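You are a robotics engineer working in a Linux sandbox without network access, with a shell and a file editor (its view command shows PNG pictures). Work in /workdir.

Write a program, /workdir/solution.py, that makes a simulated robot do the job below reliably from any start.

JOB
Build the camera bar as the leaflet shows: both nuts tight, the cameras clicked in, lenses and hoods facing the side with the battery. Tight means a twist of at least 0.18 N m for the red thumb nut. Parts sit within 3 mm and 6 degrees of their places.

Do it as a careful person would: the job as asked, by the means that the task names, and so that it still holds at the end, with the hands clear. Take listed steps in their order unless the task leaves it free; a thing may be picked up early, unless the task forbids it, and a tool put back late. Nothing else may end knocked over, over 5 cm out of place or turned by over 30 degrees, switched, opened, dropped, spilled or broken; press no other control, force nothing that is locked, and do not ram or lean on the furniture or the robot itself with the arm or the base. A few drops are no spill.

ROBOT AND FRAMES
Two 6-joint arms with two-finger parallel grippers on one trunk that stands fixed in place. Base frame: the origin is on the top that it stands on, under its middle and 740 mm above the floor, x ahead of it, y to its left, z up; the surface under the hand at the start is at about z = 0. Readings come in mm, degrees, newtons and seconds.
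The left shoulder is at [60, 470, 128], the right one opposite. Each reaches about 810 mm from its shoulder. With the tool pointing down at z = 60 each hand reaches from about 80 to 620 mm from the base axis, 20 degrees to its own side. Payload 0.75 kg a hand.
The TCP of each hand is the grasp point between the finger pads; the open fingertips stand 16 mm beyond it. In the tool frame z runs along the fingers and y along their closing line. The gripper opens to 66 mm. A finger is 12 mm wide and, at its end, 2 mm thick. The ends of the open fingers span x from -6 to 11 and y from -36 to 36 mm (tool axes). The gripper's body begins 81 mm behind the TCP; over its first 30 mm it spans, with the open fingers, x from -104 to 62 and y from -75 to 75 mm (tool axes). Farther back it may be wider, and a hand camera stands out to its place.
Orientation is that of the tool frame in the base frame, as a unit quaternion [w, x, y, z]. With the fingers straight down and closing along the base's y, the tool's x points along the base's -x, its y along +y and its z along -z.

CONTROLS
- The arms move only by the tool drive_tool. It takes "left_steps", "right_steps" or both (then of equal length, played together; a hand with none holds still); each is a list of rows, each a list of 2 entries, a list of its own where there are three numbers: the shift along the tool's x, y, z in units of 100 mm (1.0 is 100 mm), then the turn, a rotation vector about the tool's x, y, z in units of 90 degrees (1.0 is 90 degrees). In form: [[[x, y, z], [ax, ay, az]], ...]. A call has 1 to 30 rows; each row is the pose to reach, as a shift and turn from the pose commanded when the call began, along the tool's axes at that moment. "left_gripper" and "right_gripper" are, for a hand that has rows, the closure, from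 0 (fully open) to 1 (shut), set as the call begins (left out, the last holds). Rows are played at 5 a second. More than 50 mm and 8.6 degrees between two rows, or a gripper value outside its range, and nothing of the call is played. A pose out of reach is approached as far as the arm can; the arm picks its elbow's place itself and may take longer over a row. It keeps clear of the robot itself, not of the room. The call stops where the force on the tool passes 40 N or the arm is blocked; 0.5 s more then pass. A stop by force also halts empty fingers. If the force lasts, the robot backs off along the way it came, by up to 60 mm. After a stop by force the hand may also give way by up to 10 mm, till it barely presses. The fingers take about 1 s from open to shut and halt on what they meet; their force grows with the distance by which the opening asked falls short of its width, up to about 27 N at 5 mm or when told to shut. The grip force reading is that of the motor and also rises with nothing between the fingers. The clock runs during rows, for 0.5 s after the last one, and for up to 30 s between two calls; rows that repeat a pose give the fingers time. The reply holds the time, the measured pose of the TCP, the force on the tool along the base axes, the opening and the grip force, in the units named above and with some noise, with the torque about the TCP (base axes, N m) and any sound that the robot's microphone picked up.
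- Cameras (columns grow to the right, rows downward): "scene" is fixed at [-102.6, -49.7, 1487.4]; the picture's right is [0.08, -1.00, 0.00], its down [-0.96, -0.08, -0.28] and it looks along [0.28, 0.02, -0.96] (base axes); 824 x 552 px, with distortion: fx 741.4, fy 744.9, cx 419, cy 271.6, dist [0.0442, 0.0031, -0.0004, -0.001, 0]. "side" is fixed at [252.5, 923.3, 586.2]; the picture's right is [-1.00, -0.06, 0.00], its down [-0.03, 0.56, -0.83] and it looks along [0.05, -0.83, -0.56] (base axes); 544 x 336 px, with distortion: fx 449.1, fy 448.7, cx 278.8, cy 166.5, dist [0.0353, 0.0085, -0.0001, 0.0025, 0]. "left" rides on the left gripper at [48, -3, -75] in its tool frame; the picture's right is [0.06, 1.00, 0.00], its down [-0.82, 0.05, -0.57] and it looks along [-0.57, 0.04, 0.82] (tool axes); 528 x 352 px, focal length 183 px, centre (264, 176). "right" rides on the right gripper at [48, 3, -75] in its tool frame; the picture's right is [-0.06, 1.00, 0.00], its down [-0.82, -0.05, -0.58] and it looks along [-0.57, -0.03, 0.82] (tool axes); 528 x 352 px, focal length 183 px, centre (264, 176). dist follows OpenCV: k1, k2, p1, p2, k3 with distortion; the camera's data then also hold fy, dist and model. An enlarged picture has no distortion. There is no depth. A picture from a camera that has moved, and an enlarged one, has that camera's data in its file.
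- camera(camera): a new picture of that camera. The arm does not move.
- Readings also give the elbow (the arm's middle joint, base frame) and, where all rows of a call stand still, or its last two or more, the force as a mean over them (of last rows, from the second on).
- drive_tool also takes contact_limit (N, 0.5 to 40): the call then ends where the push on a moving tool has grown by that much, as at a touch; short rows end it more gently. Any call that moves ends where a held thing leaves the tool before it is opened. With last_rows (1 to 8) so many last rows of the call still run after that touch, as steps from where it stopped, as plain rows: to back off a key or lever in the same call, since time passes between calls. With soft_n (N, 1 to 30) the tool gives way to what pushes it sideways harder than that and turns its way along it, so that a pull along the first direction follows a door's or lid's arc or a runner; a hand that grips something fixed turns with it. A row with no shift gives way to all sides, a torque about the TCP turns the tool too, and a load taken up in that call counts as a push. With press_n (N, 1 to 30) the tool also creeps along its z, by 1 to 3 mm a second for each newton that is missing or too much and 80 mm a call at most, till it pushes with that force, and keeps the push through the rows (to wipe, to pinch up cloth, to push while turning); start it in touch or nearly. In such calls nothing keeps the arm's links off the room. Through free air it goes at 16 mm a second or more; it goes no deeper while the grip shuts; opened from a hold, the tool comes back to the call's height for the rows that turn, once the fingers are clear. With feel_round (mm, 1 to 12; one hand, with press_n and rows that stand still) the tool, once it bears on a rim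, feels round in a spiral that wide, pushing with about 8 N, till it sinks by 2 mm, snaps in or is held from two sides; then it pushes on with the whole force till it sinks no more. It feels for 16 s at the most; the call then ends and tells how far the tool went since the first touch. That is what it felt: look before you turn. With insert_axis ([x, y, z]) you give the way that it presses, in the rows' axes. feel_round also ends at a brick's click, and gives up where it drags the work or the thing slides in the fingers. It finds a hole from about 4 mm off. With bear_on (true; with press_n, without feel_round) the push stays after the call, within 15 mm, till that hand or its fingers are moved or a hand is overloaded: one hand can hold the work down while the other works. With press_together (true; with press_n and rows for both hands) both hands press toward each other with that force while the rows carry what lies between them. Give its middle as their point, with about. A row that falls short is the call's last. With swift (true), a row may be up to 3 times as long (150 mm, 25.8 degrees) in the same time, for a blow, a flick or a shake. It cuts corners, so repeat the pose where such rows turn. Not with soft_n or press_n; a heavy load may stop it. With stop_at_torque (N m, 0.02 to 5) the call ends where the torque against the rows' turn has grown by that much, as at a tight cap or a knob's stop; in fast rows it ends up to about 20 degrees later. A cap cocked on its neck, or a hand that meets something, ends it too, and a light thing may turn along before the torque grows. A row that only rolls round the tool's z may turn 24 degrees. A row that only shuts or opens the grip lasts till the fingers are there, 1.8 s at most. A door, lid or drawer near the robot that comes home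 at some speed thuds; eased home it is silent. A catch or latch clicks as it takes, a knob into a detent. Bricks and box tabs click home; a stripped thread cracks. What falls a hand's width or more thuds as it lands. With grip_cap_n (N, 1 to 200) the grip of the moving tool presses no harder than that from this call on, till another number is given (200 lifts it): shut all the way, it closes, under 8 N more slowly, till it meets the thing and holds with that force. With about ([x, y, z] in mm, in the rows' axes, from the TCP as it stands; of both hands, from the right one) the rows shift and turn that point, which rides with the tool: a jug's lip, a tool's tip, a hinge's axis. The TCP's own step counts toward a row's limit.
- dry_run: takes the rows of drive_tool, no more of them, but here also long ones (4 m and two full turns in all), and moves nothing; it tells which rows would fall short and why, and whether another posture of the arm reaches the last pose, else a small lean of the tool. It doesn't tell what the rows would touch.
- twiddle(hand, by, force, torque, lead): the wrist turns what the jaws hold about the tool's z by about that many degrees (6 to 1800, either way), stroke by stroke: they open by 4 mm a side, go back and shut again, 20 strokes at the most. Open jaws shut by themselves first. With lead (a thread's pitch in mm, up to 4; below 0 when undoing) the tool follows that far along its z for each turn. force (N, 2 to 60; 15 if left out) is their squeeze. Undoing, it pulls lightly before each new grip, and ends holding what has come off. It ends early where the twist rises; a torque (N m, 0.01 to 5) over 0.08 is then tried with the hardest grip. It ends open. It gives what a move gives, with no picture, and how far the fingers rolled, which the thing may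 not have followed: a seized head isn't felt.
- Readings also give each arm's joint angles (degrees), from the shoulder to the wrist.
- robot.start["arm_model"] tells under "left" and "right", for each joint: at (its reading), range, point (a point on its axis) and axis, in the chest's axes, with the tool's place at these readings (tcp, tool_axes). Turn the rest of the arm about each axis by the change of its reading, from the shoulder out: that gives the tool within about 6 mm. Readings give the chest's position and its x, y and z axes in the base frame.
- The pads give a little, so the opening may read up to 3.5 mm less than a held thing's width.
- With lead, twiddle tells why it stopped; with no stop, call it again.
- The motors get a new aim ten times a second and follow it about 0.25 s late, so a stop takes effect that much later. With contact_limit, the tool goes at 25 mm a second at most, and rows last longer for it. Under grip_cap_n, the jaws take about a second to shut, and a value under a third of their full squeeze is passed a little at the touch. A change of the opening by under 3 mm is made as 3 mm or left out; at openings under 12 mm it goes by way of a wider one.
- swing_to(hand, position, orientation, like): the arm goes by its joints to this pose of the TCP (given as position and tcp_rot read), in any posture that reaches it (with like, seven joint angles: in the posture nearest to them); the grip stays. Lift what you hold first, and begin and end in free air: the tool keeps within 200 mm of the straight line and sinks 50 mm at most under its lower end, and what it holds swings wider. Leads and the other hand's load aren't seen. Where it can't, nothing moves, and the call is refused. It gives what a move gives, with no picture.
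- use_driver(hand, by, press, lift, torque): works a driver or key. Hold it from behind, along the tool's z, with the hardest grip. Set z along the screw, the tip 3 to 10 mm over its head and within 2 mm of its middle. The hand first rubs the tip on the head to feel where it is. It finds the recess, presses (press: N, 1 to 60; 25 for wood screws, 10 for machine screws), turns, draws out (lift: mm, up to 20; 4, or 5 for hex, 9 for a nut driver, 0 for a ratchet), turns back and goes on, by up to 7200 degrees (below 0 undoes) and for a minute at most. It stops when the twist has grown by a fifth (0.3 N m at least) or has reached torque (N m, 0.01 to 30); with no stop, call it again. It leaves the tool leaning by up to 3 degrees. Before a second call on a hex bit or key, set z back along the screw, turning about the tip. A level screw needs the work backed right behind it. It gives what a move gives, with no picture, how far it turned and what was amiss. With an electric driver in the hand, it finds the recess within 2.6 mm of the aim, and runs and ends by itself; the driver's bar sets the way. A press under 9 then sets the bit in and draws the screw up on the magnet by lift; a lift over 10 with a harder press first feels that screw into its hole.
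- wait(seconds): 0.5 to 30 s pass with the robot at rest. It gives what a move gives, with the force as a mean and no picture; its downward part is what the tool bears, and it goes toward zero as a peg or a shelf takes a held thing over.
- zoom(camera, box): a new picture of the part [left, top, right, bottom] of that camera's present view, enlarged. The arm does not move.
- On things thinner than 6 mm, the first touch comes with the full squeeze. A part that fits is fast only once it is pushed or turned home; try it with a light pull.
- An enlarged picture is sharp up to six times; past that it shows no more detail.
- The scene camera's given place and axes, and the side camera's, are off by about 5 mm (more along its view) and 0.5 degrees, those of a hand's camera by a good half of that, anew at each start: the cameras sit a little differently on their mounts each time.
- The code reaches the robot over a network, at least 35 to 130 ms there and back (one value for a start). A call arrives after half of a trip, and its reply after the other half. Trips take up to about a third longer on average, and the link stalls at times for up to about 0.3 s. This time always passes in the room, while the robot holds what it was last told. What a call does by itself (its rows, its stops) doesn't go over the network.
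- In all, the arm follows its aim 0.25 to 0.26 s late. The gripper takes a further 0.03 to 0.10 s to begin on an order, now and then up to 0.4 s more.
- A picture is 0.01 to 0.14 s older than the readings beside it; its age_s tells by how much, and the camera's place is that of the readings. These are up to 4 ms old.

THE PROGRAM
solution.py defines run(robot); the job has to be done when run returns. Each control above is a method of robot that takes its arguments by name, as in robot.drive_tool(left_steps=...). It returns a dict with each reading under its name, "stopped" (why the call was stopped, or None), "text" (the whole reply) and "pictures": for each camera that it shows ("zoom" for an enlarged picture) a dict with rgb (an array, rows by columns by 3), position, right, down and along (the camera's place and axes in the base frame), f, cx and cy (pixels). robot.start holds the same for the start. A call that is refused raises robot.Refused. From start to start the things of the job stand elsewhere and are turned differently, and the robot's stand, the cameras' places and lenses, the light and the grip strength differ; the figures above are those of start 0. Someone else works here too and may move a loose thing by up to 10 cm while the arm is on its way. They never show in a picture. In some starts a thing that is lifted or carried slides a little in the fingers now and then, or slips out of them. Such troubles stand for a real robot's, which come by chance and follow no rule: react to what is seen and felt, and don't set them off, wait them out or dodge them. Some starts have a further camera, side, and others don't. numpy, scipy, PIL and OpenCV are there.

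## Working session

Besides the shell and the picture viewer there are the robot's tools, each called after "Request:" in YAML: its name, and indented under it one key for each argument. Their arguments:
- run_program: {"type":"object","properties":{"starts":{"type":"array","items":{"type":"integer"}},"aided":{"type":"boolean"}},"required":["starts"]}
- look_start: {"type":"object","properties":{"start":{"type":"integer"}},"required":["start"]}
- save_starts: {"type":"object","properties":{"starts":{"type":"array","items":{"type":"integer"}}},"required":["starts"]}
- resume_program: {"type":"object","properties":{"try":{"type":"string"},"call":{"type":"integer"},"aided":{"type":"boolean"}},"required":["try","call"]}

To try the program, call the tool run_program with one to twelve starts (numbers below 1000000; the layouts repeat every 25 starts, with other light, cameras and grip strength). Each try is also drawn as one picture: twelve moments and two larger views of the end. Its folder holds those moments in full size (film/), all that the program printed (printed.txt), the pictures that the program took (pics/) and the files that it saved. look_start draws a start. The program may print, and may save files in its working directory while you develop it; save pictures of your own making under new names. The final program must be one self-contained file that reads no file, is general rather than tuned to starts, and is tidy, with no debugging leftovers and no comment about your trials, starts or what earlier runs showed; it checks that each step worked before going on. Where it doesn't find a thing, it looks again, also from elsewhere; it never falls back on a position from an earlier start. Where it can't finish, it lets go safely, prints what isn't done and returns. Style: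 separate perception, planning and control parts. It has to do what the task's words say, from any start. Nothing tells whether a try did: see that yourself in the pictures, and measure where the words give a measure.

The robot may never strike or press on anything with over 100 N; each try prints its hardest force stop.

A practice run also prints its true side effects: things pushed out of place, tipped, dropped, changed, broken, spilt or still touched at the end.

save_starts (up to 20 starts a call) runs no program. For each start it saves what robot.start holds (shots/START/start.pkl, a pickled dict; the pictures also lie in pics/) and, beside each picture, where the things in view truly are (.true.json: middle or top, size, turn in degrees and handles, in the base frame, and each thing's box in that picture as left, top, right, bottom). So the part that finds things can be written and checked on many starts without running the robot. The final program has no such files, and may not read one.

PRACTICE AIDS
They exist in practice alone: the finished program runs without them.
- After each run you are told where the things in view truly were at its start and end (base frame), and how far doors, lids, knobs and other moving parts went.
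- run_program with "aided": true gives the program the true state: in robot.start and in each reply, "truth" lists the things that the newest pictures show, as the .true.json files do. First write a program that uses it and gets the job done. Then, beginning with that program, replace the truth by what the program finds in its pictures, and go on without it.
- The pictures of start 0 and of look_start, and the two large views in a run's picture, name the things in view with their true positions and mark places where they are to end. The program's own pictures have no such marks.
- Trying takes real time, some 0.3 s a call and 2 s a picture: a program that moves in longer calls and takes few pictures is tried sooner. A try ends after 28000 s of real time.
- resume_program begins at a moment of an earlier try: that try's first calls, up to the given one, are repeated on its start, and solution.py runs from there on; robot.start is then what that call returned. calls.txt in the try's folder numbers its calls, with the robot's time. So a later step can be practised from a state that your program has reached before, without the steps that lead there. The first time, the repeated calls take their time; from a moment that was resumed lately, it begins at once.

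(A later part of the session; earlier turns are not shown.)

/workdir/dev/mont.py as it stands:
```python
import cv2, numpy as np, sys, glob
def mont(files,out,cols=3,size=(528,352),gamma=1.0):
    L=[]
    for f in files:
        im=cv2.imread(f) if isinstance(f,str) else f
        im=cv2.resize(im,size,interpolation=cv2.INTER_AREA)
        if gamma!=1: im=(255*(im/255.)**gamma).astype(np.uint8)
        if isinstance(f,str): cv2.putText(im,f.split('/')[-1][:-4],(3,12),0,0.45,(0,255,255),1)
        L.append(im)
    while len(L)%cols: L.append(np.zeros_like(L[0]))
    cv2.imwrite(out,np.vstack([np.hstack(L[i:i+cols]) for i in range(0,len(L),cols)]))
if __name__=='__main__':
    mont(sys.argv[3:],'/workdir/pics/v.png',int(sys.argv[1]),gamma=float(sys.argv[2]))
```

```bash
cd /workdir; python3 dev/mont.py 3 1 runs/013_start3/dbg/0227_aim.jpg runs/013_start3/dbg/0233_a.jpg runs/013_start3/dbg/0235_b.jpg runs/013_start3/dbg/0237_c.jpg runs/013_start3/dbg/0241_d.jpg runs/013_start3/dbg/0243_e.jpg; cat src/k_arm.py src/l_eyes.py
```

```text
# ======================================================================================
# CONTROL: the robot and its arms
# ======================================================================================

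class Link:
    """Calls the robot and keeps its latest readings."""

    def __init__(self, robot):
        self.robot, self.reading = robot, robot.start

    def call(self, control, **arguments):
        reply = getattr(self.robot, control)(**arguments)
        if "left_position" in reply:
            self.reading = reply
        note_call(control, arguments, reply)  # DEV
        return reply


class Arm:
    """Moves one arm to true poses, allowing for its joints' offsets, their sag and their friction."""

    OPEN = 66.0
    # By how much each joint's aim leads it while it moves down (first row) and up (second row) its scale.
    LAG = np.array([[-0.16, -2.55, -0.75, -0.12, -0.27, -0.2], [0.12, -0.17, 0.05, 0.15, 0.2, 0.14]])
    STILL = np.array([0.015, 0.05, 0.03, 0.05, 0.05, 0.1])

    def __init__(self, hand, link, calibration):
        self.hand, self.link, self.calibration = hand, link, calibration
        self.nominal, self.kinematics = calibration.nominal[hand], calibration.kinematics[hand]
        self.mount = inverse(self.read_pose) @ View(link.reading["pictures"][hand]).read
        self.aim, self.lag, self.synced = self.read_pose, self.LAG.copy(), False
        self.thing, self.grasp = None, None

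    def value(self, name):
        return self.link.reading[f"{self.hand}_{name}"]

    @property
    def read_joints(self):
        return self.nominal.joints(self.link.reading)

    @property
    def read_pose(self):
        return self.nominal.forward(self.read_joints)

    @property
    def joints(self):
        return self.read_joints + self.calibration.offsets(self.hand)

    @property
    def pose(self):
        return self.kinematics.forward(self.joints)

    @property
    def force(self):
        return np.array(self.value("wrist_force"))

    @property
    def opening(self):
        return self.grasp.width if self.thing else self.value("width")

    @property
    def in_hand(self):
        """The boxes that ride on the tool."""
        boxes = gripper_boxes(self.opening)
        return Boxes.join(boxes, self.thing.kind.boxes.at(inverse(self.grasp.pose))) if self.thing else boxes

    @property
    def body(self):
        return Boxes.join(self.kinematics.body(self.joints, self.in_hand), self.kinematics.base())

    def play(self, poses, opening=None, **options):
        """Commands these poses, as they would be read, one to a row; tells why it stopped, if it did."""
        if opening is not None:
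            options[self.hand + "_gripper"] = float(np.clip(1 - opening / self.OPEN, 0, 1))
        for first in range(0, len(poses), 30):
            batch = poses[first:first + 30]
            steps = [inverse(self.aim) @ pose for pose in batch]
            rows = [[(step[:3, 3] / 100).tolist(), (rotation_vector(step) / 90).tolist()] for step in steps]
            reply = self.link.call("drive_tool", **{self.hand + "_steps": rows}, **options)
            self.aim = self.read_pose if reply["stopped"] else batch[-1]
            if reply["stopped"]:
                return reply["stopped"]
        return None

    def rows(self, aims, pace):
        """Poses through the aims for the joints, at most pace mm apart, with a gentle start and end."""
        fine = np.vstack([np.linspace(a, b, 20, endpoint=False) for a, b in zip(aims, aims[1:])] + [aims[-1]])
        poses = self.nominal.forward(fine)
        shifts = np.linalg.norm(np.diff(poses[:, :3, 3], axis=0), axis=1)
        turns = np.degrees(Rotation.from_matrix(poses[1:, :3, :3] @ poses[:-1, :3, :3].transpose(0, 2, 1)).magnitude())
        swings = np.abs(np.diff(fine, axis=0)).max(axis=1)
        efforts = np.max([shifts / pace, turns / min(7.5, pace / 4), swings / 10.0], axis=0)
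        length = np.r_[0, np.cumsum(efforts + 1e-9)]
        count = int(np.ceil(length[-1]))
        strides = np.minimum(1, 0.4 * np.minimum(np.arange(count + 2) + 1, np.arange(count + 2)[::-1] + 1))
        marks = np.cumsum(strides) / strides.sum() * length[-1] if count > 1 else length[-1:]
        return list(self.nominal.forward(np.column_stack([np.interp(marks, length, column) for column in fine.T])))

    def follow(self, stretches, pace=40.0, opening=None, **options):
        """Goes through runs of true joint angles, slowing between the runs; each joint's aim leads by its lag."""
        offsets, rows = self.calibration.offsets(self.hand), []
        here, aim = self.read_joints, self.nominal.solve(self.aim)
        for stretch in stretches:
            aims, before = [aim], here
            for there in np.atleast_2d(stretch) - offsets:
                lag, moving = np.where(there > here, self.lag[1], self.lag[0]), np.abs(there - here) > self.STILL
                aims += [np.where(moving, here + lag, aim), np.where(moving, there + lag, aim)]
                before, here, aim = here, np.where(moving, there, here), aims[-1]
            rows += self.rows(aims, pace)
        stopped = self.play(rows + rows[-1:] * 2, opening, **options)
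        if not stopped and self.synced:
            self.learn_lag(here - before)
        return stopped

    def learn_lag(self, move):
        """Notes how far behind its aim each joint has come to rest after its last move."""
        lag = self.nominal.solve(self.aim) - self.read_joints
        note_lag(self.read_joints, move, lag)  # DEV
        for k in np.flatnonzero(np.abs(move) > self.STILL):
            way = int(move[k] > 0)
            learnt = self.lag[way, k] + 0.25 * (lag[k] - self.lag[way, k])
            self.lag[way, k] = np.clip(learnt, self.LAG[way, k] - 0.6, self.LAG[way, k] + 0.6)

    def line(self, *targets, pace=14.0, **options):
        """Goes straight from one true pose to the next."""
        stretches = []
        for start, target in zip((self.pose,) + targets, targets):
            twist = twist_between(start, target)
            count = int(max(np.linalg.norm(twist[:3]) / 15, np.linalg.norm(twist[3:]) / 5)) + 1
            stretches.append(self.kinematics.solve(np.array([nudged(start, twist * (k + 1) / count) for k in range(count)])))
        return self.follow(stretches, pace, **options)

    def settle(self, target, point, within=0.7, slack=2.0, tries=4):
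        """Corrects the hand till a point of it is right over where the target has it; tells the miss.

        The height is left up to slack mm off, so that the shoulder need not turn back against its friction.
        """
        for attempt in range(tries + 1):
            miss = apply(target, point) - apply(self.pose, point)
            across = max(np.hypot(*miss[:2]), 0.7 * gap_between(target, self.pose)[1])
            log("   settle", miss, gap_between(target, self.pose)[1])  # DEV
            if attempt == tries or across < within and abs(miss[2]) < slack + 0.7:
                return across
            heights = np.linspace(-slack, slack, 21)
            choices = self.kinematics.solve(np.array([shift(z=height) @ target for height in heights]))
            if self.follow([choices[np.abs(choices[:, 1] - self.joints[1]).argmin()]], 14.0):
                raise Mishap("the hand met something")

    def grip(self, opening):
        """Opens or shuts the fingers where they are, and tells their opening."""
        self.play([self.aim] * 4, opening)
        return self.value("width")

    def sync(self):
        """In free air, gives the arm an aim that is exactly known."""
        if not self.synced:
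            self.aim = self.nominal.forward(self.read_joints + self.lag.mean(axis=0))
            quaternion = np.roll(Rotation.from_matrix(self.aim[:3, :3]).as_quat(), 1)
            if self.link.call("swing_to", hand=self.hand, position=self.aim[:3, 3].tolist(),
                              orientation=quaternion.tolist(), like=list(self.value("joint angles")))["stopped"]:
                self.aim = self.read_pose
            self.synced = True

    def press(self, force, rows=6, **options):
        """Pushes straight down with a force; the robot moves the aim meanwhile, so it can only be estimated."""
        before, down = self.read_pose, self.pose[:3, :3].T @ -Z
        stopped = self.play([self.aim] * rows, press_n=force, insert_axis=down.tolist(), **options)
        if not stopped:
            self.aim, self.synced = shift(*(self.read_pose - before)[:3, 3]) @ self.aim, False
        return stopped


# ======================================================================================
# CONTROL: the cameras, and the arms' ways through the room
# ======================================================================================

class Eyes:
    """Takes pictures, and notes on each where its camera truly is and which of the robot's parts it shows."""

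    MAST_FOOT = Boxes.between(((-50, -50, 0), (50, 50, 30))).shape()

    def __init__(self, link, calibration, arms):
        self.link, self.calibration, self.arms = link, calibration, arms
        self.lenses = {camera: View(link.reading["pictures"][camera]) for camera in HANDS + ("scene",)}

    def _noted(self, view, camera):
        view.camera = camera
        if camera in HANDS:
            arm = self.arms[camera]
            view.joints = arm.nominal.solve(view.read @ inverse(arm.mount))
            view.tool = arm.kinematics.forward(view.joints + self.calibration.offsets(camera))
            view.blockers = [(finger_shape(arm.opening), view.tool)]
        else:
            bodies = [boxes for arm in self.arms.values() for boxes in
                      (arm.kinematics.body(arm.joints, gripper_boxes(arm.opening)), arm.kinematics.base())]
            view.blockers = [(Boxes.join(*bodies).shape(), np.eye(4)), (self.MAST_FOOT, np.eye(4))]
        view.pose = self.calibration.camera(view)
        return view

    def outlook(self, camera):
        """A camera's present view, without a new picture."""
        view = copy.copy(self.lenses[camera])
        if camera in HANDS:
            view.read = self.arms[camera].read_pose @ self.arms[camera].mount
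        return self._noted(view, camera)

    def wide(self, camera):
        return self._noted(View(self.link.call("camera", camera=camera)["pictures"][camera]), camera)

    def _zoom(self, camera, corner, size):
        return self.link.call("zoom", camera=camera, box=[int(round(v)) for v in (*corner, *corner + size)])["pictures"]["zoom"]

    def close(self, camera, points, margin=12.0):
        """An enlarged view of some points and so many mm round them; finer than the shapes are known is of no use."""
        view = self.outlook(camera)
        pixels, depth = view.project(np.atleast_2d(points))
        pixels, per_mm = np.clip(pixels, 0, view.size), view.focal[0] / max(np.median(depth), 30.0)
        low, high = pixels.min(axis=0) - margin * per_mm, pixels.max(axis=0) + margin * per_mm
        size = view.size * min(max(((high - low) / view.size).max(), 0.2 * per_mm, 1 / 6), 0.9)
        return self._noted(View(self._zoom(camera, np.clip((low + high - size) / 2, 0, view.size - size), size)), camera)

    def table(self):
        """The scene camera's view of the whole table, joined from enlarged pictures."""
        view = self.outlook("scene")
        pixels, depth = view.project(table_grid(20).reshape(-1, 3))
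        pixels = pixels[view.inside(pixels)]
        zoom = np.clip(np.median(depth) / view.focal[0] / 0.7, 1.5, 4)
        size, low, high = view.size / zoom, pixels.min(axis=0), pixels.max(axis=0)
        counts = np.ceil((high - low - size) / (size - 100 / zoom)).astype(int) + 1
        corners = itertools.product(*(np.linspace(a, b, n) for a, b, n in zip(low, np.maximum(high - size, low), counts)))
        tiles = [self._zoom("scene", np.array(corner), size) for corner in corners
                 if (np.abs(pixels - corner - size / 2) < 0.45 * size).all(axis=1).any()]
        return self._noted(View(joined(tiles)), "scene")


class Mover:
    """Takes an arm through free air, with the other one drawn up out of its way."""

    PARKED = {"left": np.array([-8.0, -5, 35, 0, 30, 0]), "right": np.array([8.0, -5, 35, 0, 30, 0])}

    def __init__(self, world, arms):
        self.world, self.arms = world, arms
        self.margins = dict.fromkeys(HANDS, 25.0)

    def other(self, arm):
        return self.arms[HANDS[1 - HANDS.index(arm.hand)]]

    def parked_bodies(self):
        """For each hand, the room that the other arm takes while it is parked."""
        others = {hand: self.other(arm) for hand, arm in self.arms.items()}
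        return {hand: Boxes.join(arm.kinematics.body(self.PARKED[arm.hand], gripper_boxes(arm.OPEN)), arm.kinematics.base())
                for hand, arm in others.items()}

    def router(self, arm, opening=None):
        in_hand = arm.in_hand if opening is None else gripper_boxes(opening)
        obstacles = Boxes.join(self.world.obstacles(arm.thing), self.other(arm).body)
        return Router(arm.kinematics, in_hand.grown(self.margins[arm.hand]), obstacles)

    def travel(self, arm, joints, opening=None):
        """Goes to the joint angles; False if no way is found."""
        way = self.router(arm, opening).route(arm.joints, joints)
        log("  travel", arm.hand, joints.round(), None if way is None else len(way))  # DEV
        if way is None:
            return False
        arm.sync()
        stopped = arm.follow(way[1:], opening=opening)
        if arm.thing:
            arm.thing.pose = arm.pose @ inverse(arm.grasp.pose)
        if stopped:
            raise Mishap(f"the {arm.hand} arm was stopped on its way ({stopped})")
        return True

    def park(self, arm):
        if np.abs(arm.joints - self.PARKED[arm.hand]).max() > 9 and not self.travel(arm, self.PARKED[arm.hand]):
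            raise Mishap(f"the {arm.hand} arm finds no way out")

    def go(self, arm, joints, opening=None):
        self.park(self.other(arm))
        return self.travel(arm, joints, opening)

    def go_near(self, arm, choices, costs=0.0):
        """Goes to the nearest of some rows of joint angles that can be reached; tells its index, or None."""
        for index in np.argsort(Router.stride(choices, arm.joints) + costs)[:5]:
            if self.go(arm, choices[index]):
                return index
        return None
```

View /workdir/pics/v.png

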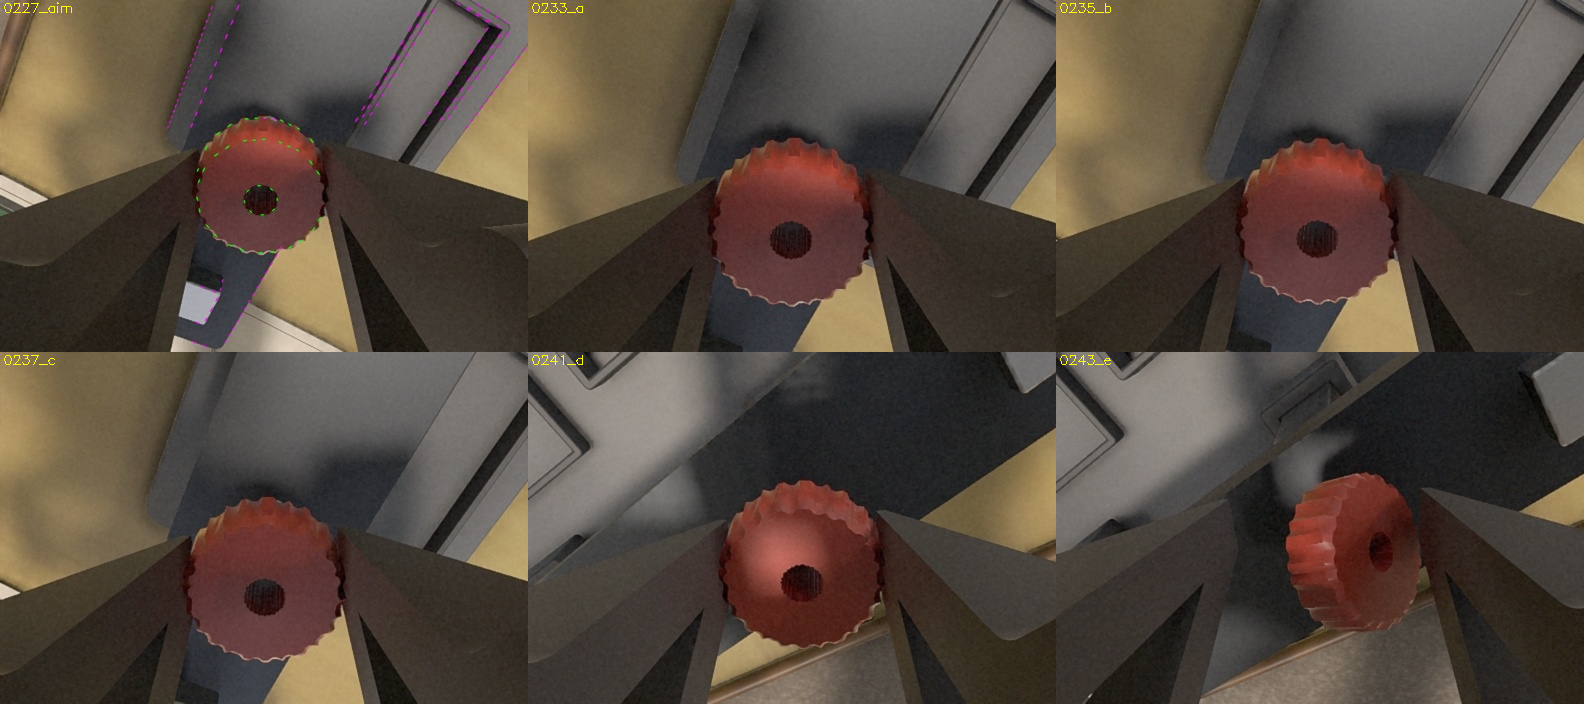

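```bash
cd /workdir; cat src/m_scout.py src/z_job.py
```

```text
# ======================================================================================
# CONTROL: looking, to keep the world up to date
# ======================================================================================

class Scout:
    """Moves the cameras about, and enters what they show in the world and in the calibration."""

    RESTING = np.diag([4.0, 4.0, 0.6, 0.25, 0.25, 4.0]) ** 2
    STANDING = np.diag([2.0, 2.0, 0.8, 0.3, 0.3, 1.0]) ** 2

    def __init__(self, world, calibration, eyes, mover):
        self.world, self.calibration, self.eyes, self.mover = world, calibration, eyes, mover
        self.arms = mover.arms

    def calibrate(self):
        """Lets all cameras see the foot, and begins again if it has been moved meanwhile."""
        for _ in range(4):
            self.world.clear()
            self.search([FOOT], hands=False)
            if not self.world.of(FOOT):
                raise Failure("the foot is not to be found")
            foot = self.world.foot
            view = self.eyes.close("scene", apply(foot.pose, FOOT.shape.points), 30)
            before = Fit([view], FOOT.shape, foot.pose, np.diag([5, 5, 10, 0.7, 0.7, 2]) ** 2)
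            self.calibration.begin(foot.pose)
            self.calibration.add(view, before.pose, before.information)
            seen = [self.sight_foot(arm) for arm in self.arms.values()]
            self.clear_view()
            later = self.eyes.close("scene", apply(foot.pose, FOOT.shape.points), 30)
            later.pose = view.pose
            after = Fit([later], FOOT.shape, before.pose, np.diag([5, 5, 0.5, 0.1, 0.1, 2]) ** 2)
            log("calibration", seen, before.score, after.score, gap_between(before.pose, after.pose), self.calibration.values)  # DEV
            if all(seen) and after.score > 0.8 * before.score and np.less(gap_between(before.pose, after.pose), (1.0, 0.5)).all():
                self.world.clear()
                self.world.add(FOOT, self.calibration.foot())
                self.mover.margins = dict.fromkeys(HANDS, 0.0)
                return
        raise Failure("the cameras could not be calibrated on the foot")

    def sight_foot(self, arm, count=9):
        """Looks at the foot from postures that differ as much as they can; tells whether enough of them saw it."""
        self.mover.park(self.mover.other(arm))
        groups = [vantages(self.mover.router(arm), arm.mount, self.world.foot.middle, distances, 20, 65)
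                  for distances in ((240, 360), (360, 600))]
        choices, far = np.vstack(groups), np.repeat([0, 1], [len(group) for group in groups])
        novelty, good = np.full(len(choices), 90.0), 0
        for _ in range(2 * count):
            index = self.mover.go_near(arm, choices, -60 * novelty + 1e4 * far * (good < 2))
            if index is None:
                break
            novelty = np.minimum(novelty, np.linalg.norm((choices - choices[index]) * (1, 1.5, 1.5, 0.6, 1, 0.3), axis=1))
            wide, foot = self.eyes.wide(arm.hand), self.calibration.foot()
            doubt = self.calibration.foot_doubt(wide)
            rough = Fit.anywhere(wide, FOOT.shape, foot, doubt, count=12)
            close = self.eyes.close(arm.hand, apply(rough.pose, FOOT.shape.points))
            fit = Fit([close], FOOT.shape, foot, doubt, start=rough.pose)
            log("  foot", rough.score, fit.score, fit.seen, twist_between(foot, fit.pose))  # DEV
            keep_picture(close, [(FOOT.shape, fit.pose)], "cal")  # DEV
            if fit.score > 0.55 and fit.seen > 50:
                self.calibration.add(close, fit.pose, fit.information)
                good += 1
                if good == count:
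                    break
        return good >= count - 3

    def clear_view(self):
        for arm in self.arms.values():
            self.mover.park(arm)

    def search(self, kinds, hands=True):
        """Looks for the things of these kinds that the world lacks, from one place after another till it has them."""
        views = []
        for view in self.table_views(hands):
            views.append(view)
            if self.take_from(view, kinds, False):
                return
            if len(views) == 2 and any(self.take_from(seen, kinds, True) for seen in views):
                return

    def table_views(self, hands):
        """Views of the table: the scene camera's with the arms turned out and in, then the hands' own."""
        self.clear_view()
        yield self.eyes.table()
        for arm in self.arms.values():
            self.mover.travel(arm, self.mover.PARKED[arm.hand] * (5, 1, 1, 1, 1, 1) - (0, 25, 0, 0, 0, 0))
        yield self.eyes.table()
        for x, y in itertools.product((330, 130, 520), (-480, -300, -100, 100, 300, 480)) if hands else ():
            arm = self.arms["left" if y > 0 else "right"]
            self.mover.park(self.mover.other(arm))
            choices = vantages(self.mover.router(arm), arm.mount, np.array([x, y, 0.0]), (330, 420), 25)
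            if self.mover.go_near(arm, choices, 2000 * arm.kinematics.forward(choices)[:, 2, 2]) is not None:
                yield self.eyes.wide(arm.hand)

    def take_from(self, view, kinds, any_way):
        """Enters the missing things that a view shows; tells whether all are known now."""
        world, survey = self.world, Survey(view, self.world.level_at)
        for thing in world.things:
            survey.take(thing.kind, thing.pose)
        if view.camera == "scene" and not world.of(LEAFLET):
            world.add(LEAFLET, survey.leaflet())
        for group in ([FOOT, TRAY], PARTS):
            wanted = {kind: kind.count - len(world.of(kind)) for kind in group if kind in kinds}
            for kind, pose in survey.find(wanted, any_way):
                thing = world.add(kind, pose)
                thing.vote(spot_votes(kind, pose, view) if kind is CAMERA else 0.0)
                if kind is UPRIGHT and pose[2, 2] > 0.9 and not any(t.kind is HOLDER for t in world.near(pose[:3, 3], 0)):
                    world.add(HOLDER, pose)
        world.surveyed = world.surveyed or kinds != [FOOT]
        return all(len(world.of(kind)) == kind.count for kind in kinds if kind is not TRAY)

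    def inspect(self, arm, thing):
        """Finds a loose thing, and those round it, from where the hand stands; False if it is not there."""
        kind, guess, wide = thing.kind, thing.levelled, self.eyes.wide(arm.hand)
        others = self.world.shapes_near(thing.middle, thing, *self.world.of(TRAY))
        close = self.eyes.close(arm.hand, apply(guess, kind.shape.points), 18)
        fit = Fit.closely([wide.around(thing.middle, np.linalg.norm(kind.size) + 30, 0.6), close], kind.shape, guess, self.RESTING, others)
        log("  inspect", kind.name, fit.score, fit.seen, twist_between(guess, fit.pose))  # DEV
        keep_picture(close, [(kind.shape, fit.pose)], "see")  # DEV
        if not shows(close, kind, fit):
            return False
        for holder in self.world.near(thing.pose[:3, 3], 0) if kind is UPRIGHT else ():
            if holder.kind is HOLDER:
                holder.pose = fit.pose
        thing.pose = fit.pose
        thing.vote(spot_votes(kind, fit.pose, close, others))
        for other in self.world.near(thing.middle, 70):
            if other is not thing and other not in self.world.built and other.kind in PARTS + [TRAY]:
                fit = Fit([wide], other.kind.shape, other.levelled, self.RESTING / 2, self.world.shapes_near(other.middle, other))
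                log("   neighbour", other.kind.name, fit.score, fit.seen, twist_between(other.pose, fit.pose))  # DEV
                if fit.score > 0.55 and fit.seen > 8:
                    other.pose = fit.pose
        return True

    def find_held(self, arm, views):
        """Finds how the held thing sits in the hand; tells by how far it has turned out to sit otherwise."""
        thing, tool = arm.thing, views[0].tool
        guess = tool @ inverse(arm.grasp.pose)
        pinch = shift(*apply(tool, PINCH)) @ frame(tool[:3, :3], 0.0)
        lever = np.eye(6)
        lever[:3, 3:] = np.radians(np.cross(np.eye(3), guess[:3, 3] - pinch[:3, 3])).T
        doubt = lever @ doubt_in(pinch, [2.0, 0.8, 2.0, 0.7, 3.0, 0.7]) @ lever.T
        fit = Fit.closely(views, thing.kind.shape, guess, doubt, self.world.shapes_near(thing.middle, thing))
        log("  held", fit.score, fit.seen, twist_between(inverse(tool) @ guess, inverse(tool) @ fit.pose))  # DEV
        if not shows(views[-1], thing.kind, fit):
            keep_picture(views[-1], [(thing.kind.shape, fit.pose)], "lost")  # DEV
            raise Mishap(f"the {thing.kind.name} is not where the hand should have it")
        thing.pose = fit.pose
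        arm.grasp = Grasp(inverse(thing.pose) @ tool, arm.grasp.width)
        return gap_between(guess, fit.pose)

    def check_held(self, arm):
        arm.thing.pose = arm.pose @ inverse(arm.grasp.pose)
        views = [self.eyes.wide(arm.hand), self.eyes.close(arm.hand, apply(arm.thing.pose, arm.thing.kind.shape.points))]
        change = self.find_held(arm, views)
        keep_picture(views[-1], [(arm.thing.kind.shape, arm.thing.pose)], "held")  # DEV
        return change

    def show(self, arm):
        """Holds a thing up to the scene camera till it is plain which way round it is."""
        thing = arm.thing
        for _ in range(3):
            choices = showings(self.mover.router(arm), thing, arm.grasp, self.eyes.outlook("scene"))
            if self.mover.go_near(arm, choices, -2.0 * np.minimum(Router.stride(choices, arm.joints), 200)) is None:
                break
            view = self.eyes.close("scene", apply(thing.pose, thing.kind.shape.points), 30)
            view.blockers = [(finger_shape(arm.opening), arm.pose)]
            fit = Fit.anywhere(view, thing.kind.shape, thing.pose, np.diag([4, 4, 4, 1, 1, 1]) ** 2)
            log("  shown", fit.score, twist_between(thing.pose, fit.pose))  # DEV
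            keep_picture(view, [(thing.kind.shape, fit.pose)], "show")  # DEV
            arm.grasp.pose = inverse(thing.vote(spot_votes(thing.kind, fit.pose, view))) @ arm.grasp.pose
            if len(thing.options) == 1:
                return
        raise Mishap(f"it is not plain which way round the {thing.kind.name} is")

    def find_build(self, views, loose):
        """Finds the foot, with all that is built on it, in views in which a loose thing may hide some of it."""
        world, others = self.world, [(loose.kind.shape, loose.pose)]
        guess = world.foot.levelled
        fit = Fit.closely(views, world.build_shape(), guess, self.STANDING, others)
        log("  build", fit.score, fit.seen, twist_between(world.foot.pose, fit.pose))  # DEV
        if fit.score < 0.45:
            keep_picture(views[0], [(world.build_shape(), fit.pose)], "lost")  # DEV
            raise Mishap("the foot is not where it was")
        world.move_build(fit.pose)

    def site_views(self, arm, step):
        """A wide view, and close ones of where a step's part meets what carries it."""
        place = self.world.place_of(step)
        points = [[(x, 0, z) for z in (0, 45)] for x in STUD_X] if step.kind is RAIL else [
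            [(x, y, z) for x in step.kind.size[0] / 2 * np.array([-1, 1]) for y in step.kind.size[1] / 2 * np.array([-1, 1])
             for z in (0, step.depth + 30)]]
        return [self.eyes.wide(arm.hand)] + [self.eyes.close(arm.hand, apply(place, group)) for group in points]

    def take_aim(self, arm, step):
        """Finds the held part and what will carry it in the same pictures; tells the tool's pose that seats the part."""
        thing, views = arm.thing, self.site_views(arm, step)
        self.find_held(arm, views)
        self.find_build(views, thing)
        for carrier in (c.thing for c in step.carriers):
            fit = Fit(views, carrier.kind.shape, carrier.pose, np.diag([0.4, 0.4, 0.1, 0.15, 0.15, 0.4]) ** 2,
                      self.world.shapes_near(carrier.middle, carrier), (4, 3, 2))
            log("  carrier", fit.score, fit.seen, twist_between(carrier.pose, fit.pose))  # DEV
            if fit.score > 0.5:
                carrier.pose = fit.pose
        keep_picture(views[-1], [(thing.kind.shape, thing.pose), (self.world.build_shape(), self.world.foot.pose)], "aim")  # DEV
        return thing.kind.alike(self.world.place_of(step), thing.pose) @ arm.grasp.pose

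    def check_seat(self, arm, step, thing):
        """Finds a part that has been let go at its place; tells the twist by which it is off, in the place's axes."""
        views = self.site_views(arm, step)
        self.find_build(views, thing)
        place = thing.kind.alike(self.world.place_of(step), thing.pose)
        fit = Fit.closely(views, thing.kind.shape, place, np.diag([1.5, 1.5, 3.0, 2.0, 2.0, 2.0]) ** 2,
                          self.world.shapes_near(thing.middle, thing))
        off = twist_between(np.eye(4), inverse(place) @ fit.pose)
        log("  seat", fit.score, fit.seen, off)  # DEV
        keep_picture(views[-1], [(thing.kind.shape, fit.pose), (self.world.build_shape(), self.world.foot.pose)], "seat")  # DEV
        if not shows(views[-1], thing.kind, fit):
            raise Mishap(f"the {thing.kind.name} is not at its place")
        thing.pose = fit.pose
        return off


# ======================================================================================
# THE JOB
# ======================================================================================

class Job:
    """Works through the leaflet."""

    def __init__(self, robot):
        self.link = Link(robot)
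        calibration = Calibration(robot.start)
        self.world = World(calibration.kinematics)
        self.arms = {hand: Arm(hand, self.link, calibration) for hand in HANDS}
        self.mover = Mover(self.world, self.arms)
        self.scout = Scout(self.world, calibration, Eyes(self.link, calibration, self.arms), self.mover)
        self.handler = Handler(self.world, self.mover, self.scout)
        self.fitter = Fitter(self.world, self.scout, self.handler)

    def build(self):
        if not self.world.surveyed:
            self.scout.calibrate()
            self.scout.search([TRAY] + PARTS)
        for step in self.world.steps:
            if step.thing is None:
                checkpoint(step.kind.name)  # DEV
                arm, end = self.handler.fetch(step)
                self.fitter.fit(arm, step, end)
        self.scout.clear_view()


def run(robot):
    job = Job(robot)
    job = dev_begin(job)  # DEV
    try:
        job.build()
    except (Failure, Mishap) as trouble:
        print("Not done:", trouble)
        log("NOT DONE", trouble)  # DEV
```

```bash
cd /workdir; cat src/n_skills.py src/f_world.py dev/harness.py
```

```text
# ======================================================================================
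# CONTROL: taking, carrying and fitting parts
# ======================================================================================

class Handler:
    """Brings a part into a hand in such a way that it can be built in."""

    def __init__(self, world, mover, scout):
        self.world, self.mover, self.scout, self.arms = world, mover, scout, mover.arms

    def plan(self, step, thing, near=None):
        held = next(((arm.hand, arm.grasp) for arm in self.arms.values() if arm.thing is thing), None)
        planner = GraspPlanner(self.world, thing, self.mover.parked_bodies(), held)
        goal = Station(planner, self.world.place_of(step) @ step.entry, step.depth + 10, step.back, step.lean, 2.0)
        transfer = planner.plan(goal, False, near)
        if transfer is None or transfer.cost > 5:
            transfer = planner.plan(goal, True, near)
        log("  plan", thing.kind.name, thing.middle, describe(transfer))  # DEV
        return transfer

    def choose(self, step):
        """The loose part that is easiest to bring to a step's place, with its first carry."""
        plans = [(thing, self.plan(step, thing)) for thing in self.world.loose(step.kind)]
        plans = [(thing, transfer) for thing, transfer in plans if transfer]
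        if not plans:
            raise Mishap(f"no {step.kind.name} can be taken")
        return min(plans, key=lambda plan: plan[1].cost)

    def fetch(self, step):
        """Tells the arm that holds a part for the step, and the pose at which it can let the part go."""
        thing, transfer = self.choose(step)
        for _ in range(8):
            transfer = self.approach(step, thing, transfer)
            arm = self.arms[transfer.hand]
            slid = self.pick(arm, thing, transfer)
            unsure = len(thing.options) > 1
            if unsure:
                self.scout.show(arm)
            if unsure or slid:
                transfer = self.plan(step, thing)
                if transfer is None:
                    raise Mishap(f"the {thing.kind.name} cannot be set down as it is held")
            if transfer.last:
                return arm, transfer.end
            self.set_down(arm, transfer.end)
            transfer = self.plan(step, thing)
            if transfer is None:
                break
        raise Mishap(f"the {thing.kind.name} cannot be turned as it is needed")

    def approach(self, step, thing, transfer):
        """Takes the open hand over a thing and plans anew with what its camera shows, till the plan stands."""
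        for _ in range(5):
            arm, tool = self.arms[transfer.hand], transfer.start @ transfer.grasp.pose
            self.mover.park(self.mover.other(arm))
            router = self.mover.router(arm, transfer.grasp.opening)
            line = arm.kinematics.solve(np.array([tool @ shift(z=-back) for back in (42, 56, 70, 84)]))
            free = np.cumprod(np.r_[True, ((arm.kinematics.room(line) > 1) & (router.clearance(line) > 6))[1:]])
            if not self.mover.go(arm, line[free.sum() - 1], transfer.grasp.opening):
                raise Mishap(f"there is no way to the {thing.kind.name}")
            if not self.scout.inspect(arm, thing):
                self.world.things.remove(thing)
                raise Mishap(f"the {thing.kind.name} is not where it was")
            transfer = self.plan(step, thing, (arm.hand, tool))
            if transfer is None:
                break
            if transfer.hand == arm.hand and np.less(gap_between(tool, transfer.start @ transfer.grasp.pose), (12, 12)).all():
                return transfer
        raise Mishap(f"the {thing.kind.name} cannot be taken as it lies")

    def pick(self, arm, thing, transfer):
        """Takes and lifts a thing; tells whether it sits in the hand otherwise than planned."""
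        grasp, thing.pose = transfer.grasp, transfer.start
        self.move(arm, thing.pose @ grasp.pose @ shift(z=-42), pace=20, opening=grasp.opening)
        before = thing.pose
        if not self.scout.inspect(arm, thing) or gap_between(before, thing.pose)[1] > 45:
            raise Mishap(f"the {thing.kind.name} is not as it was")
        tool = thing.pose @ grasp.pose
        self.move(arm, tool @ shift(z=-30), tool @ shift(z=-1))
        arm.settle(tool, PINCH, 1.3, 1.0, 2)
        width = arm.grip(0.0)
        log("  grip", width, grasp.width, twist_between(tool, arm.pose))  # DEV
        if not -4.5 < width - grasp.width < 2.5:
            raise Mishap(f"the fingers did not shut on the {thing.kind.name}")
        arm.thing, arm.grasp = thing, Grasp(inverse(thing.pose) @ arm.pose, grasp.width)
        arm.grasp.pose[:3, 3] -= arm.grasp.pose[:3, 1] * (arm.grasp.pose[:3, 1] @ (arm.grasp.pose - grasp.pose)[:3, 3])
        self.move(arm, shift(z=Station.RISE) @ arm.pose, pace=9)
        self.check_grip(arm)
        self.scout.check_held(arm)
        return not np.less(gap_between(grasp.pose, arm.grasp.pose), (3, 5)).all()

    @staticmethod
    def check_grip(arm):
        if arm.value("width") < arm.grasp.width - 5:
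            raise Mishap(f"the {arm.thing.kind.name} has slipped out of the hand")

    @staticmethod
    def move(arm, *targets, **options):
        stopped = arm.line(*targets, **options)
        if stopped:
            raise Mishap(f"the {arm.hand} hand was stopped ({stopped})")

    def carry(self, arm, pose, rise):
        """Takes the held thing to so many mm over a pose."""
        if not self.mover.go(arm, arm.kinematics.solve(shift(z=rise) @ pose @ arm.grasp.pose)):
            raise Mishap(f"there is no way for the {arm.thing.kind.name}")
        self.check_grip(arm)

    def set_down(self, arm, pose):
        thing = arm.thing
        self.carry(arm, pose, Station.RISE)
        self.scout.check_held(arm)
        tool = pose @ arm.grasp.pose
        self.move(arm, shift(z=6) @ tool)
        self.move(arm, shift(z=-1.5) @ tool, pace=5)
        thing.level = apply(pose, thing.kind.middle)[2] - thing.kind.height(pose) / 2
        self.let_go(arm, 42)
        if not self.scout.inspect(arm, thing):
            self.world.things.remove(thing)
            raise Mishap(f"the {thing.kind.name} did not stay where it was set down")

    def let_go(self, arm, back):
        """Opens the fingers, and draws them back along themselves."""
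        arm.thing.pose = arm.pose @ inverse(arm.grasp.pose)
        opening, arm.thing, arm.grasp = arm.grasp.opening, None, None
        arm.grip(opening)
        self.move(arm, arm.pose @ shift(z=-back))
        arm.sync()


class Fitter:
    """Puts a held part in its place, and makes it fast there."""

    def __init__(self, world, scout, handler):
        self.world, self.scout, self.handler = world, scout, handler

    def fit(self, arm, step, end):
        thing = arm.thing
        self.handler.carry(arm, end, step.depth + 10)
        checkpoint("over " + step.kind.name, (arm, step))  # DEV
        if step.kind is NUT:
            self.screw_on(arm, step)
        elif step.kind is RECORDER:
            self.lay_in(arm, step)
        else:
            self.insert(arm, step)
        self.handler.let_go(arm, step.back)
        off = self.scout.check_seat(arm, step, thing)
        step.thing = thing

    def line_up(self, arm, step, height):
        """Holds the part so many mm over its place, right in line with it; tells the tool's pose that seats it."""
        for _ in range(4):
            tool = self.scout.take_aim(arm, step)
            point = apply(inverse(arm.grasp.pose), (0, 0, 0))
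            miss = np.hypot(*(apply(tool, point) - apply(arm.pose, point))[:2])
            turned = gap_between(tool, arm.pose)[1]
            log("  line up", miss, turned)  # DEV
            if miss < 2.5 and turned < 2:
                break
            self.handler.move(arm, shift(z=step.depth + 10) @ tool)
        self.handler.move(arm, shift(z=height + 1) @ tool, pace=7)
        arm.settle(shift(z=height) @ tool, point, slack=1.5)
        return tool

    def insert(self, arm, step):
        for attempt in range(4):
            tool = self.line_up(arm, step, step.depth + 3.5)
            self.handler.move(arm, shift(z=step.depth - 7) @ tool, pace=4)
            height = (arm.pose - tool)[2, 3]
            log("  entered", height - step.depth, twist_between(tool, arm.pose), arm.force)  # DEV
            if height < step.depth - 3.5:
                self.handler.move(arm, shift(z=-4) @ tool, pace=5)
                log("  down", twist_between(tool, arm.pose), arm.force)  # DEV
                if step.kind is CAMERA:
                    arm.press(28)
                    log("  pressed", twist_between(tool, arm.pose), arm.force)  # DEV
                return
            self.handler.move(arm, shift(z=step.depth + 10) @ tool, pace=7)
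        raise Mishap(f"the {step.kind.name} does not go in")

    def screw_on(self, arm, step):
        tool = self.line_up(arm, step, step.depth + 3.5)
        self.handler.move(arm, shift(z=step.depth - 6) @ tool, pace=4)
        log("  on stud", twist_between(tool, arm.pose), arm.force)  # DEV
        for _ in range(4):
            reply = arm.link.call("twiddle", hand=arm.hand, by=1800, force=20, torque=0.25, lead=1.0)
            log("  twiddle", twist_between(tool, arm.pose), reply["text"][-400:])  # DEV
        checkpoint("twiddled")  # DEV

    def lay_in(self, arm, step):
        raise Failure("not yet")


# ======================================================================================
# PLANNING: what stands where
# ======================================================================================

class Thing:
    """A thing on a level of the table; votes tell how well each of its kind's lookalikes suits what has been seen."""

    def __init__(self, kind, pose, level):
        self.kind, self.pose, self.level = kind, pose, level
        self.votes = np.zeros(len(kind.lookalikes))

    @property
    def middle(self):
        return apply(self.pose, self.kind.middle)

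    @property
    def options(self):
        """The lookalikes that it may still be."""
        return [k for k, votes in enumerate(self.votes) if votes > self.votes.max() - 1.0]

    @property
    def levelled(self):
        return self.kind.levelled(self.pose, self.level)

    def vote(self, votes):
        """Takes in votes, and takes the thing to be turned as the best lookalike; tells that turn."""
        alikes, votes = self.kind.lookalikes, self.votes + votes
        best = alikes[votes.argmax()]
        self.pose = self.pose @ best
        self.votes = np.array([votes[np.argmin([np.abs(best @ a - b).max() for b in alikes])] for a in alikes])
        return best


class World:
    """The things that have been found, the build's steps, and the room that the robot must keep out of."""

    TABLE = Boxes.between(((-400, -900, -100), (1100, 900, 0)))
    UNKNOWN = Boxes.between(((0, -400, 0), (700, 400, 120)), ((200, -600, 0), (700, 600, 120)))
    MAST = Boxes.between(((-52, -52, 0), (52, 52, 45)), ((-300, -32, 0), (32, 32, 900)))

    def __init__(self, kinematics):
        self.kinematics, self.steps, self.side = kinematics, leaflet_steps(), 610.0
        self.clear()

    def clear(self):
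        self.things, self.surveyed = [], False

    def of(self, *kinds):
        return [thing for thing in self.things if thing.kind in kinds]

    def add(self, kind, pose):
        """Notes a thing; as it stands on the table, the room beside the table begins only beyond it."""
        self.things.append(Thing(kind, pose, self.level_at(apply(pose, kind.middle)) if kind in PARTS + [HOLDER] else 0.0))
        self.side = max(self.side, -self.things[-1].middle[1] + 55)
        return self.things[-1]

    @property
    def foot(self):
        return self.of(FOOT)[0]

    @property
    def built(self):
        return [self.foot] + [step.thing for step in self.steps if step.thing]

    def loose(self, kind):
        return [thing for thing in self.of(kind) if thing not in self.built]

    def move_build(self, foot):
        """Moves the foot to a pose, with all that is built on it."""
        change = foot @ inverse(self.foot.pose)
        for thing in self.built:
            thing.pose = change @ thing.pose

    def build_shape(self):
        """The foot with all that is built on it, in the foot's frame."""
        shape = Shape()
        for thing in self.built:
            shape.add(thing.kind.shape, inverse(self.foot.pose) @ thing.pose)
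        return shape

    def place_of(self, step):
        """Where a step's part goes, given how the parts that carry it sit."""
        nominal = self.foot.pose @ step.place
        places = [c.kind.alike(c.thing.pose, self.foot.pose @ c.place) @ inverse(c.place) @ step.place for c in step.carriers]
        if step.kind is RAIL:
            a, b = (apply(c.thing.pose, (0, 0, 126)) for c in step.carriers)
            return shift(*(a + b) / 2 - 26 * Z) @ turn(2, np.degrees(np.arctan2(*(b - a)[1::-1])))
        if step.kind is NUT:
            return frame(nominal[:3, :3], places[0][:3, 3])
        return places[0] if places else nominal

    def level_at(self, point):
        on_tray = any((np.abs(apply(inverse(tray.pose), point)[:2]) < (138, 143)).all() for tray in self.of(TRAY))
        return TRAY_FLOOR if on_tray else 0.0

    def near(self, point, distance):
        return [thing for thing in self.things
                if np.linalg.norm(thing.middle - point) < distance + np.linalg.norm(thing.kind.size) / 2]

    def shapes_near(self, point, *without):
        """The (shape, pose) pairs that may hide what is at a point."""
        return [(thing.kind.shape, thing.pose) for thing in self.near(point, 150) if thing not in without]

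    def obstacles(self, *without):
        wall = Boxes.between(((-400, -self.side - 200, 0), (1100, -self.side, 1200)), ((780, -900, 0), (1100, 900, 1200)))
        return Boxes.join(self.TABLE, self.MAST, wall, *(() if self.surveyed else (self.UNKNOWN,)),
                          *(thing.kind.boxes.at(thing.pose) for thing in self.things if thing not in without))


# ---- development harness ----
import io as _io, os as _os, pickle as _pickle, time as _time, json as _json, traceback as _tb
np.set_printoptions(precision=2, suppress=True, linewidth=200)
_DEV = {"calls": 0, "job": None, "t0": _time.time(), "pics": 0}
_OPT = _json.load(open('/workdir/dev/options.json'))
def _fmt(a):
    if isinstance(a, (float, np.floating)): return '%.2f' % a
    if isinstance(a, tuple): return '(' + ' '.join(_fmt(x) for x in a) + ')'
    if isinstance(a, np.ndarray): return '[' + ' '.join('%g' % round(float(x), 2) for x in a.ravel()) + ']'
    return str(a)
def log(*a):
    with open('log.txt', 'a') as f: print('%4d' % _DEV["calls"], *map(_fmt, a), file=f)
def note_call(control, arguments, reply):
    _DEV["calls"] += 1
    lines = [l for l in reply["text"].split('\n') if 'sound' in l.lower() or 'heard' in l.lower() or 'microphone' in l.lower()]
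    if reply.get("stopped") or lines: log('    !', control, reply.get("stopped"), lines)
    with open('replies.txt', 'a') as f: print(_DEV["calls"], control, {k: v for k, v in arguments.items() if 'steps' not in k}, '\n   ', reply["text"].replace('\n', ' | '), file=f)
def note_lag(q, move, lag):
    with open('lags.txt', 'a') as f: print(*np.r_[q, move, lag].round(3), file=f)
def extra_text(reply):
    return ' | '.join(l for l in reply["text"].split('\n') if not l.startswith(('left_', 'right_', 'chest', 'left joints', 'right joints')))
def describe(t):
    if t is None: return None
    return '%s cost %.1f %s tilt %s/%d end %s w %g' % (t.hand, t.cost, 'last' if t.last else 'relay', '-' if t.start is None else int(tilt_between((t.start @ t.grasp.pose)[:3, 2], -Z)), tilt_between((t.end @ t.grasp.pose)[:3, 2], -Z), _fmt(t.end[:3, 3].round()), t.grasp.width)
def keep_picture(view, items, tag):
    if not _OPT.get("pictures", True): return
    im = (255 * (np.clip(view.image[:, :, ::-1], 0, 255) / 255.) ** 0.7).astype(np.uint8).copy()
    for k, (shape, pose) in enumerate(items):
        c = Contour(view, shape, pose, [it for j, it in enumerate(items) if j != k])
        for p, h in zip(c.pixels, c.half):
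            cv2.line(im, tuple(int(x) for x in (p - 0.4 * h) * 16), tuple(int(x) for x in (p + 0.4 * h) * 16), ((0, 255, 0), (255, 0, 255))[k % 2], 1, cv2.LINE_AA, 4)
    _os.makedirs('dbg', exist_ok=True); cv2.imwrite('dbg/%04d_%s.jpg' % (_DEV["calls"], tag), im)
class _P(_pickle.Pickler):
    def persistent_id(self, o):
        if o is _DEV.get("robot"): return "robot"
        return self.names.get(id(o))
class _U(_pickle.Unpickler):
    def persistent_load(self, n): return _DEV["robot"] if n == "robot" else globals()[n]
def checkpoint(tag, extra=None):
    job = _DEV["job"]; log('== checkpoint', tag, 'sim %.0f s, real %.0f s, cpu %.0f s' % (job.link.reading["time"], _time.time() - _DEV["t0"], _time.process_time()))
    job.scout.calibration.sightings = []
    _os.makedirs('state', exist_ok=True)
    with open('state/%d.pkl' % _DEV["calls"], 'wb') as f:
        p = _P(f); p.names = {id(v): k for k, v in globals().items() if isinstance(v, (type, Kind)) and (isinstance(v, Kind) or v.__module__ == __name__)}
        p.dump((_DEV["calls"], job, extra))
    if tag == _OPT.get("stop"): raise Failure("stop at " + tag)
def dev_begin(job):
    _DEV["robot"] = job.link.robot
    if job.link.reading.get("time", 1) > 0.5 or "left_position" not in job.link.reading: raise SystemExit
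    _DEV["job"] = job
    return job
_run = run
def run(robot):
    _DEV["robot"] = robot
    if robot.start.get("time", 1) < 0.5: return _run(robot)
    _DEV["calls"], job, extra = _U(open(_OPT["resume"], 'rb')).load(); _DEV["job"] = job
    for old, new in zip(job.world.steps, leaflet_steps()):
        for k, v in vars(new).items():
            if k not in ("thing", "carriers") and (k not in vars(old) or k in ("place", "depth", "entry", "back", "lean")): setattr(old, k, v)
    try:
        if _OPT.get("script"): exec(open(_OPT["script"]).read(), globals()); script(job, extra)
        else: job.build()
    except (Failure, Mishap) as trouble: log("NOT DONE", trouble); print("Not done:", trouble)
```

```bash
cd /workdir; ls; ls shots/3 shots/3/pics | head -20; python3 - <<'E'
import json,glob
f=sorted(glob.glob('/workdir/shots/3/pics/*scene*.true.json'))[0]
d=json.load(open(f))
for t in (d if isinstance(d,list) else d.get('things',d)):
    print(t)
E
cat runs/013_start3/printed.txt | tail -40; sed -n '/^236 /,+1p' runs/013_start3/replies.txt
```

```text
__pycache__
dev
pics
runs
shots
solution.py
src
start0
shots/3:
pics
start.pkl

shots/3/pics:
000_left.json
000_left.png
000_left.true.json
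000_right.json
000_right.png
000_right.true.json
000_scene.json
000_scene.png
000_scene.true.json
000_side.json
000_side.png
000_side.true.json
{'name': 'camera bar foot', 'centre': [316.0, -76.0, 20.0], 'size': [250.0, 132.0, 40.0], 'yaw': -172.0, 'tilt': 0, 'foot_top_z': [0.0, 40.0], 'box': [405, 188, 504, 352]}
{'name': 'upright', 'centre': [390.0, 365.0, 67.0], 'size': [20.0, 20.0, 126.0], 'yaw': -90.0, 'tilt': 0, 'foot_top_z': [4.0, 130.0], 'box': [144, 206, 178, 235]}
{'name': 'upright', 'centre': [390.0, 300.0, 67.0], 'size': [20.0, 20.0, 126.0], 'yaw': -90.0, 'tilt': 0, 'foot_top_z': [4.0, 130.0], 'box': [189, 204, 219, 235]}
{'name': 'camera rail', 'centre': [462.0, 265.0, 15.0], 'size': [268.0, 36.0, 21.0], 'yaw': -90.0, 'tilt': 0, 'foot_top_z': [4.0, 25.0], 'box': [152, 172, 320, 200]}
{'name': 'camera cradle', 'centre': [126.0, 46.0, 10.0], 'size': [59.0, 35.0, 20.0], 'yaw': -82.0, 'tilt': 0, 'foot_top_z': [0.0, 20.0], 'box': [353, 376, 394, 406]}
{'name': 'sun hood', 'centre': [163.0, -299.0, 14.0], 'size': [59.0, 50.0, 27.0], 'yaw': 107.0, 'tilt': 0, 'foot_top_z': [0.0, 27.0], 'box': [572, 338, 623, 383]}
{'name': 'camera cradle', 'centre': [435.0, -457.0, 14.0], 'size': [59.0, 35.0, 20.0], 'yaw': -168.0, 'tilt': 0, 'foot_top_z': [4.0, 24.0], 'box': [664, 173, 699, 211]}
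{'name': 'sun hood', 'centre': [365.0, -345.0, 18.0], 'size': [59.0, 50.0, 27.0], 'yaw': -90.0, 'tilt': 0, 'foot_top_z': [4.0, 31.0], 'box': [595, 215, 638, 250]}
{'name': 'camera cradle', 'centre': [73.0, -250.0, 10.0], 'size': [59.0, 35.0, 20.0], 'yaw': -146.0, 'tilt': 0, 'foot_top_z': [0.0, 20.0], 'box': [548, 398, 591, 444]}
{'name': 'sun hood', 'centre': [271.0, -358.0, 18.0], 'size': [59.0, 50.0, 27.0], 'yaw': 166.0, 'tilt': 0, 'foot_top_z': [4.0, 31.0], 'box': [609, 267, 651, 314]}
{'name': 'bar battery', 'centre': [287.0, 370.0, 36.0], 'size': [28.0, 100.0, 64.0], 'yaw': -106.0, 'tilt': 0, 'foot_top_z': [4.0, 68.0], 'box': [140, 253, 185, 305]}
{'name': 'green recorder', 'centre': [256.0, 204.0, 18.0], 'size': [90.0, 50.0, 28.0], 'yaw': -92.0, 'tilt': 0, 'foot_top_z': [4.0, 32.0], 'box': [240, 292, 301, 327]}
{'name': 'red thumb nut', 'centre': [355.0, 213.0, 12.0], 'size': [26.0, 26.0, 15.0], 'yaw': -161.0, 'tilt': 0, 'foot_top_z': [4.0, 19.0], 'box': [259, 240, 276, 257]}
{'name': 'red thumb nut', 'centre': [214.0, 452.0, 8.0], 'size': [26.0, 26.0, 15.0], 'yaw': -39.0, 'tilt': 0, 'foot_top_z': [0.0, 15.0], 'box': [101, 333, 113, 347]}
{'name': 'bar camera', 'centre': [560.0, -419.0, 14.0], 'size': [52.0, 28.0, 62.0], 'yaw': -134.0, 'tilt': 90, 'foot_top_z': [0.0, 28.0], 'box': [625, 93, 676, 142]}
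{'name': 'bar camera', 'centre': [454.0, -309.0, 18.0], 'size': [52.0, 28.0, 62.0], 'yaw': -21.0, 'tilt': 90, 'foot_top_z': [4.0, 32.0], 'box': [566, 158, 613, 202]}
236 drive_tool {'press_n': 8, 'insert_axis': [0.002443792954264266, 0.009629679480758418, 0.9999506473567056], 'feel_round': 3} 
    time: 465.8 | left_position: [383.9, 428.9, 811.3] | left_tcp_rot: [0.884, 0.032, 0.463, -0.061] | left_wrist_force: [0.2, -1.3, 0.6] | left_mean force: [0.88, -0.25, 1.04] | left_ft_torque: [0.0, 0.02, 0.04] | left_width: 34.0 | left_finger_force: 0.1 | left_joint angles: [6.6, -7.3, 0.0, 35.4, 2.3, 27.3, -1.3] | left_elbow: [81.0, 467.9, 433.1] | right_position: [379.2, -97.0, 159.0] | right_tcp_rot: [0.046, -0.332, 0.942, -0.015] | right_wrist_force: [-2.2, -4.3, 8.4] | right_mean force: [0.16, 0.5, 10.67] | right_ft_torque: [-0.03, 0.13, -0.03] | right_width: 24.6 | right_finger_force: 31.9 | right_joint angles: [51.2, 24.6, 0.0, 69.0, -4.3, 82.9, 12.6] | right_elbow: [172.1, -331.1, 376.2] | right joints allow a turn about the tool's z of: [160.0, -180.0] | the right tool went since the first touch: [-0.3, 0.3, 0.1] | chest position: [-0.1, 0.0, 127.8] | chest axes: [[1.0, 0.0, 0.0001], [0.0, 1.0, 0.0], [-0.0001, 0.0, 1.0]]
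```

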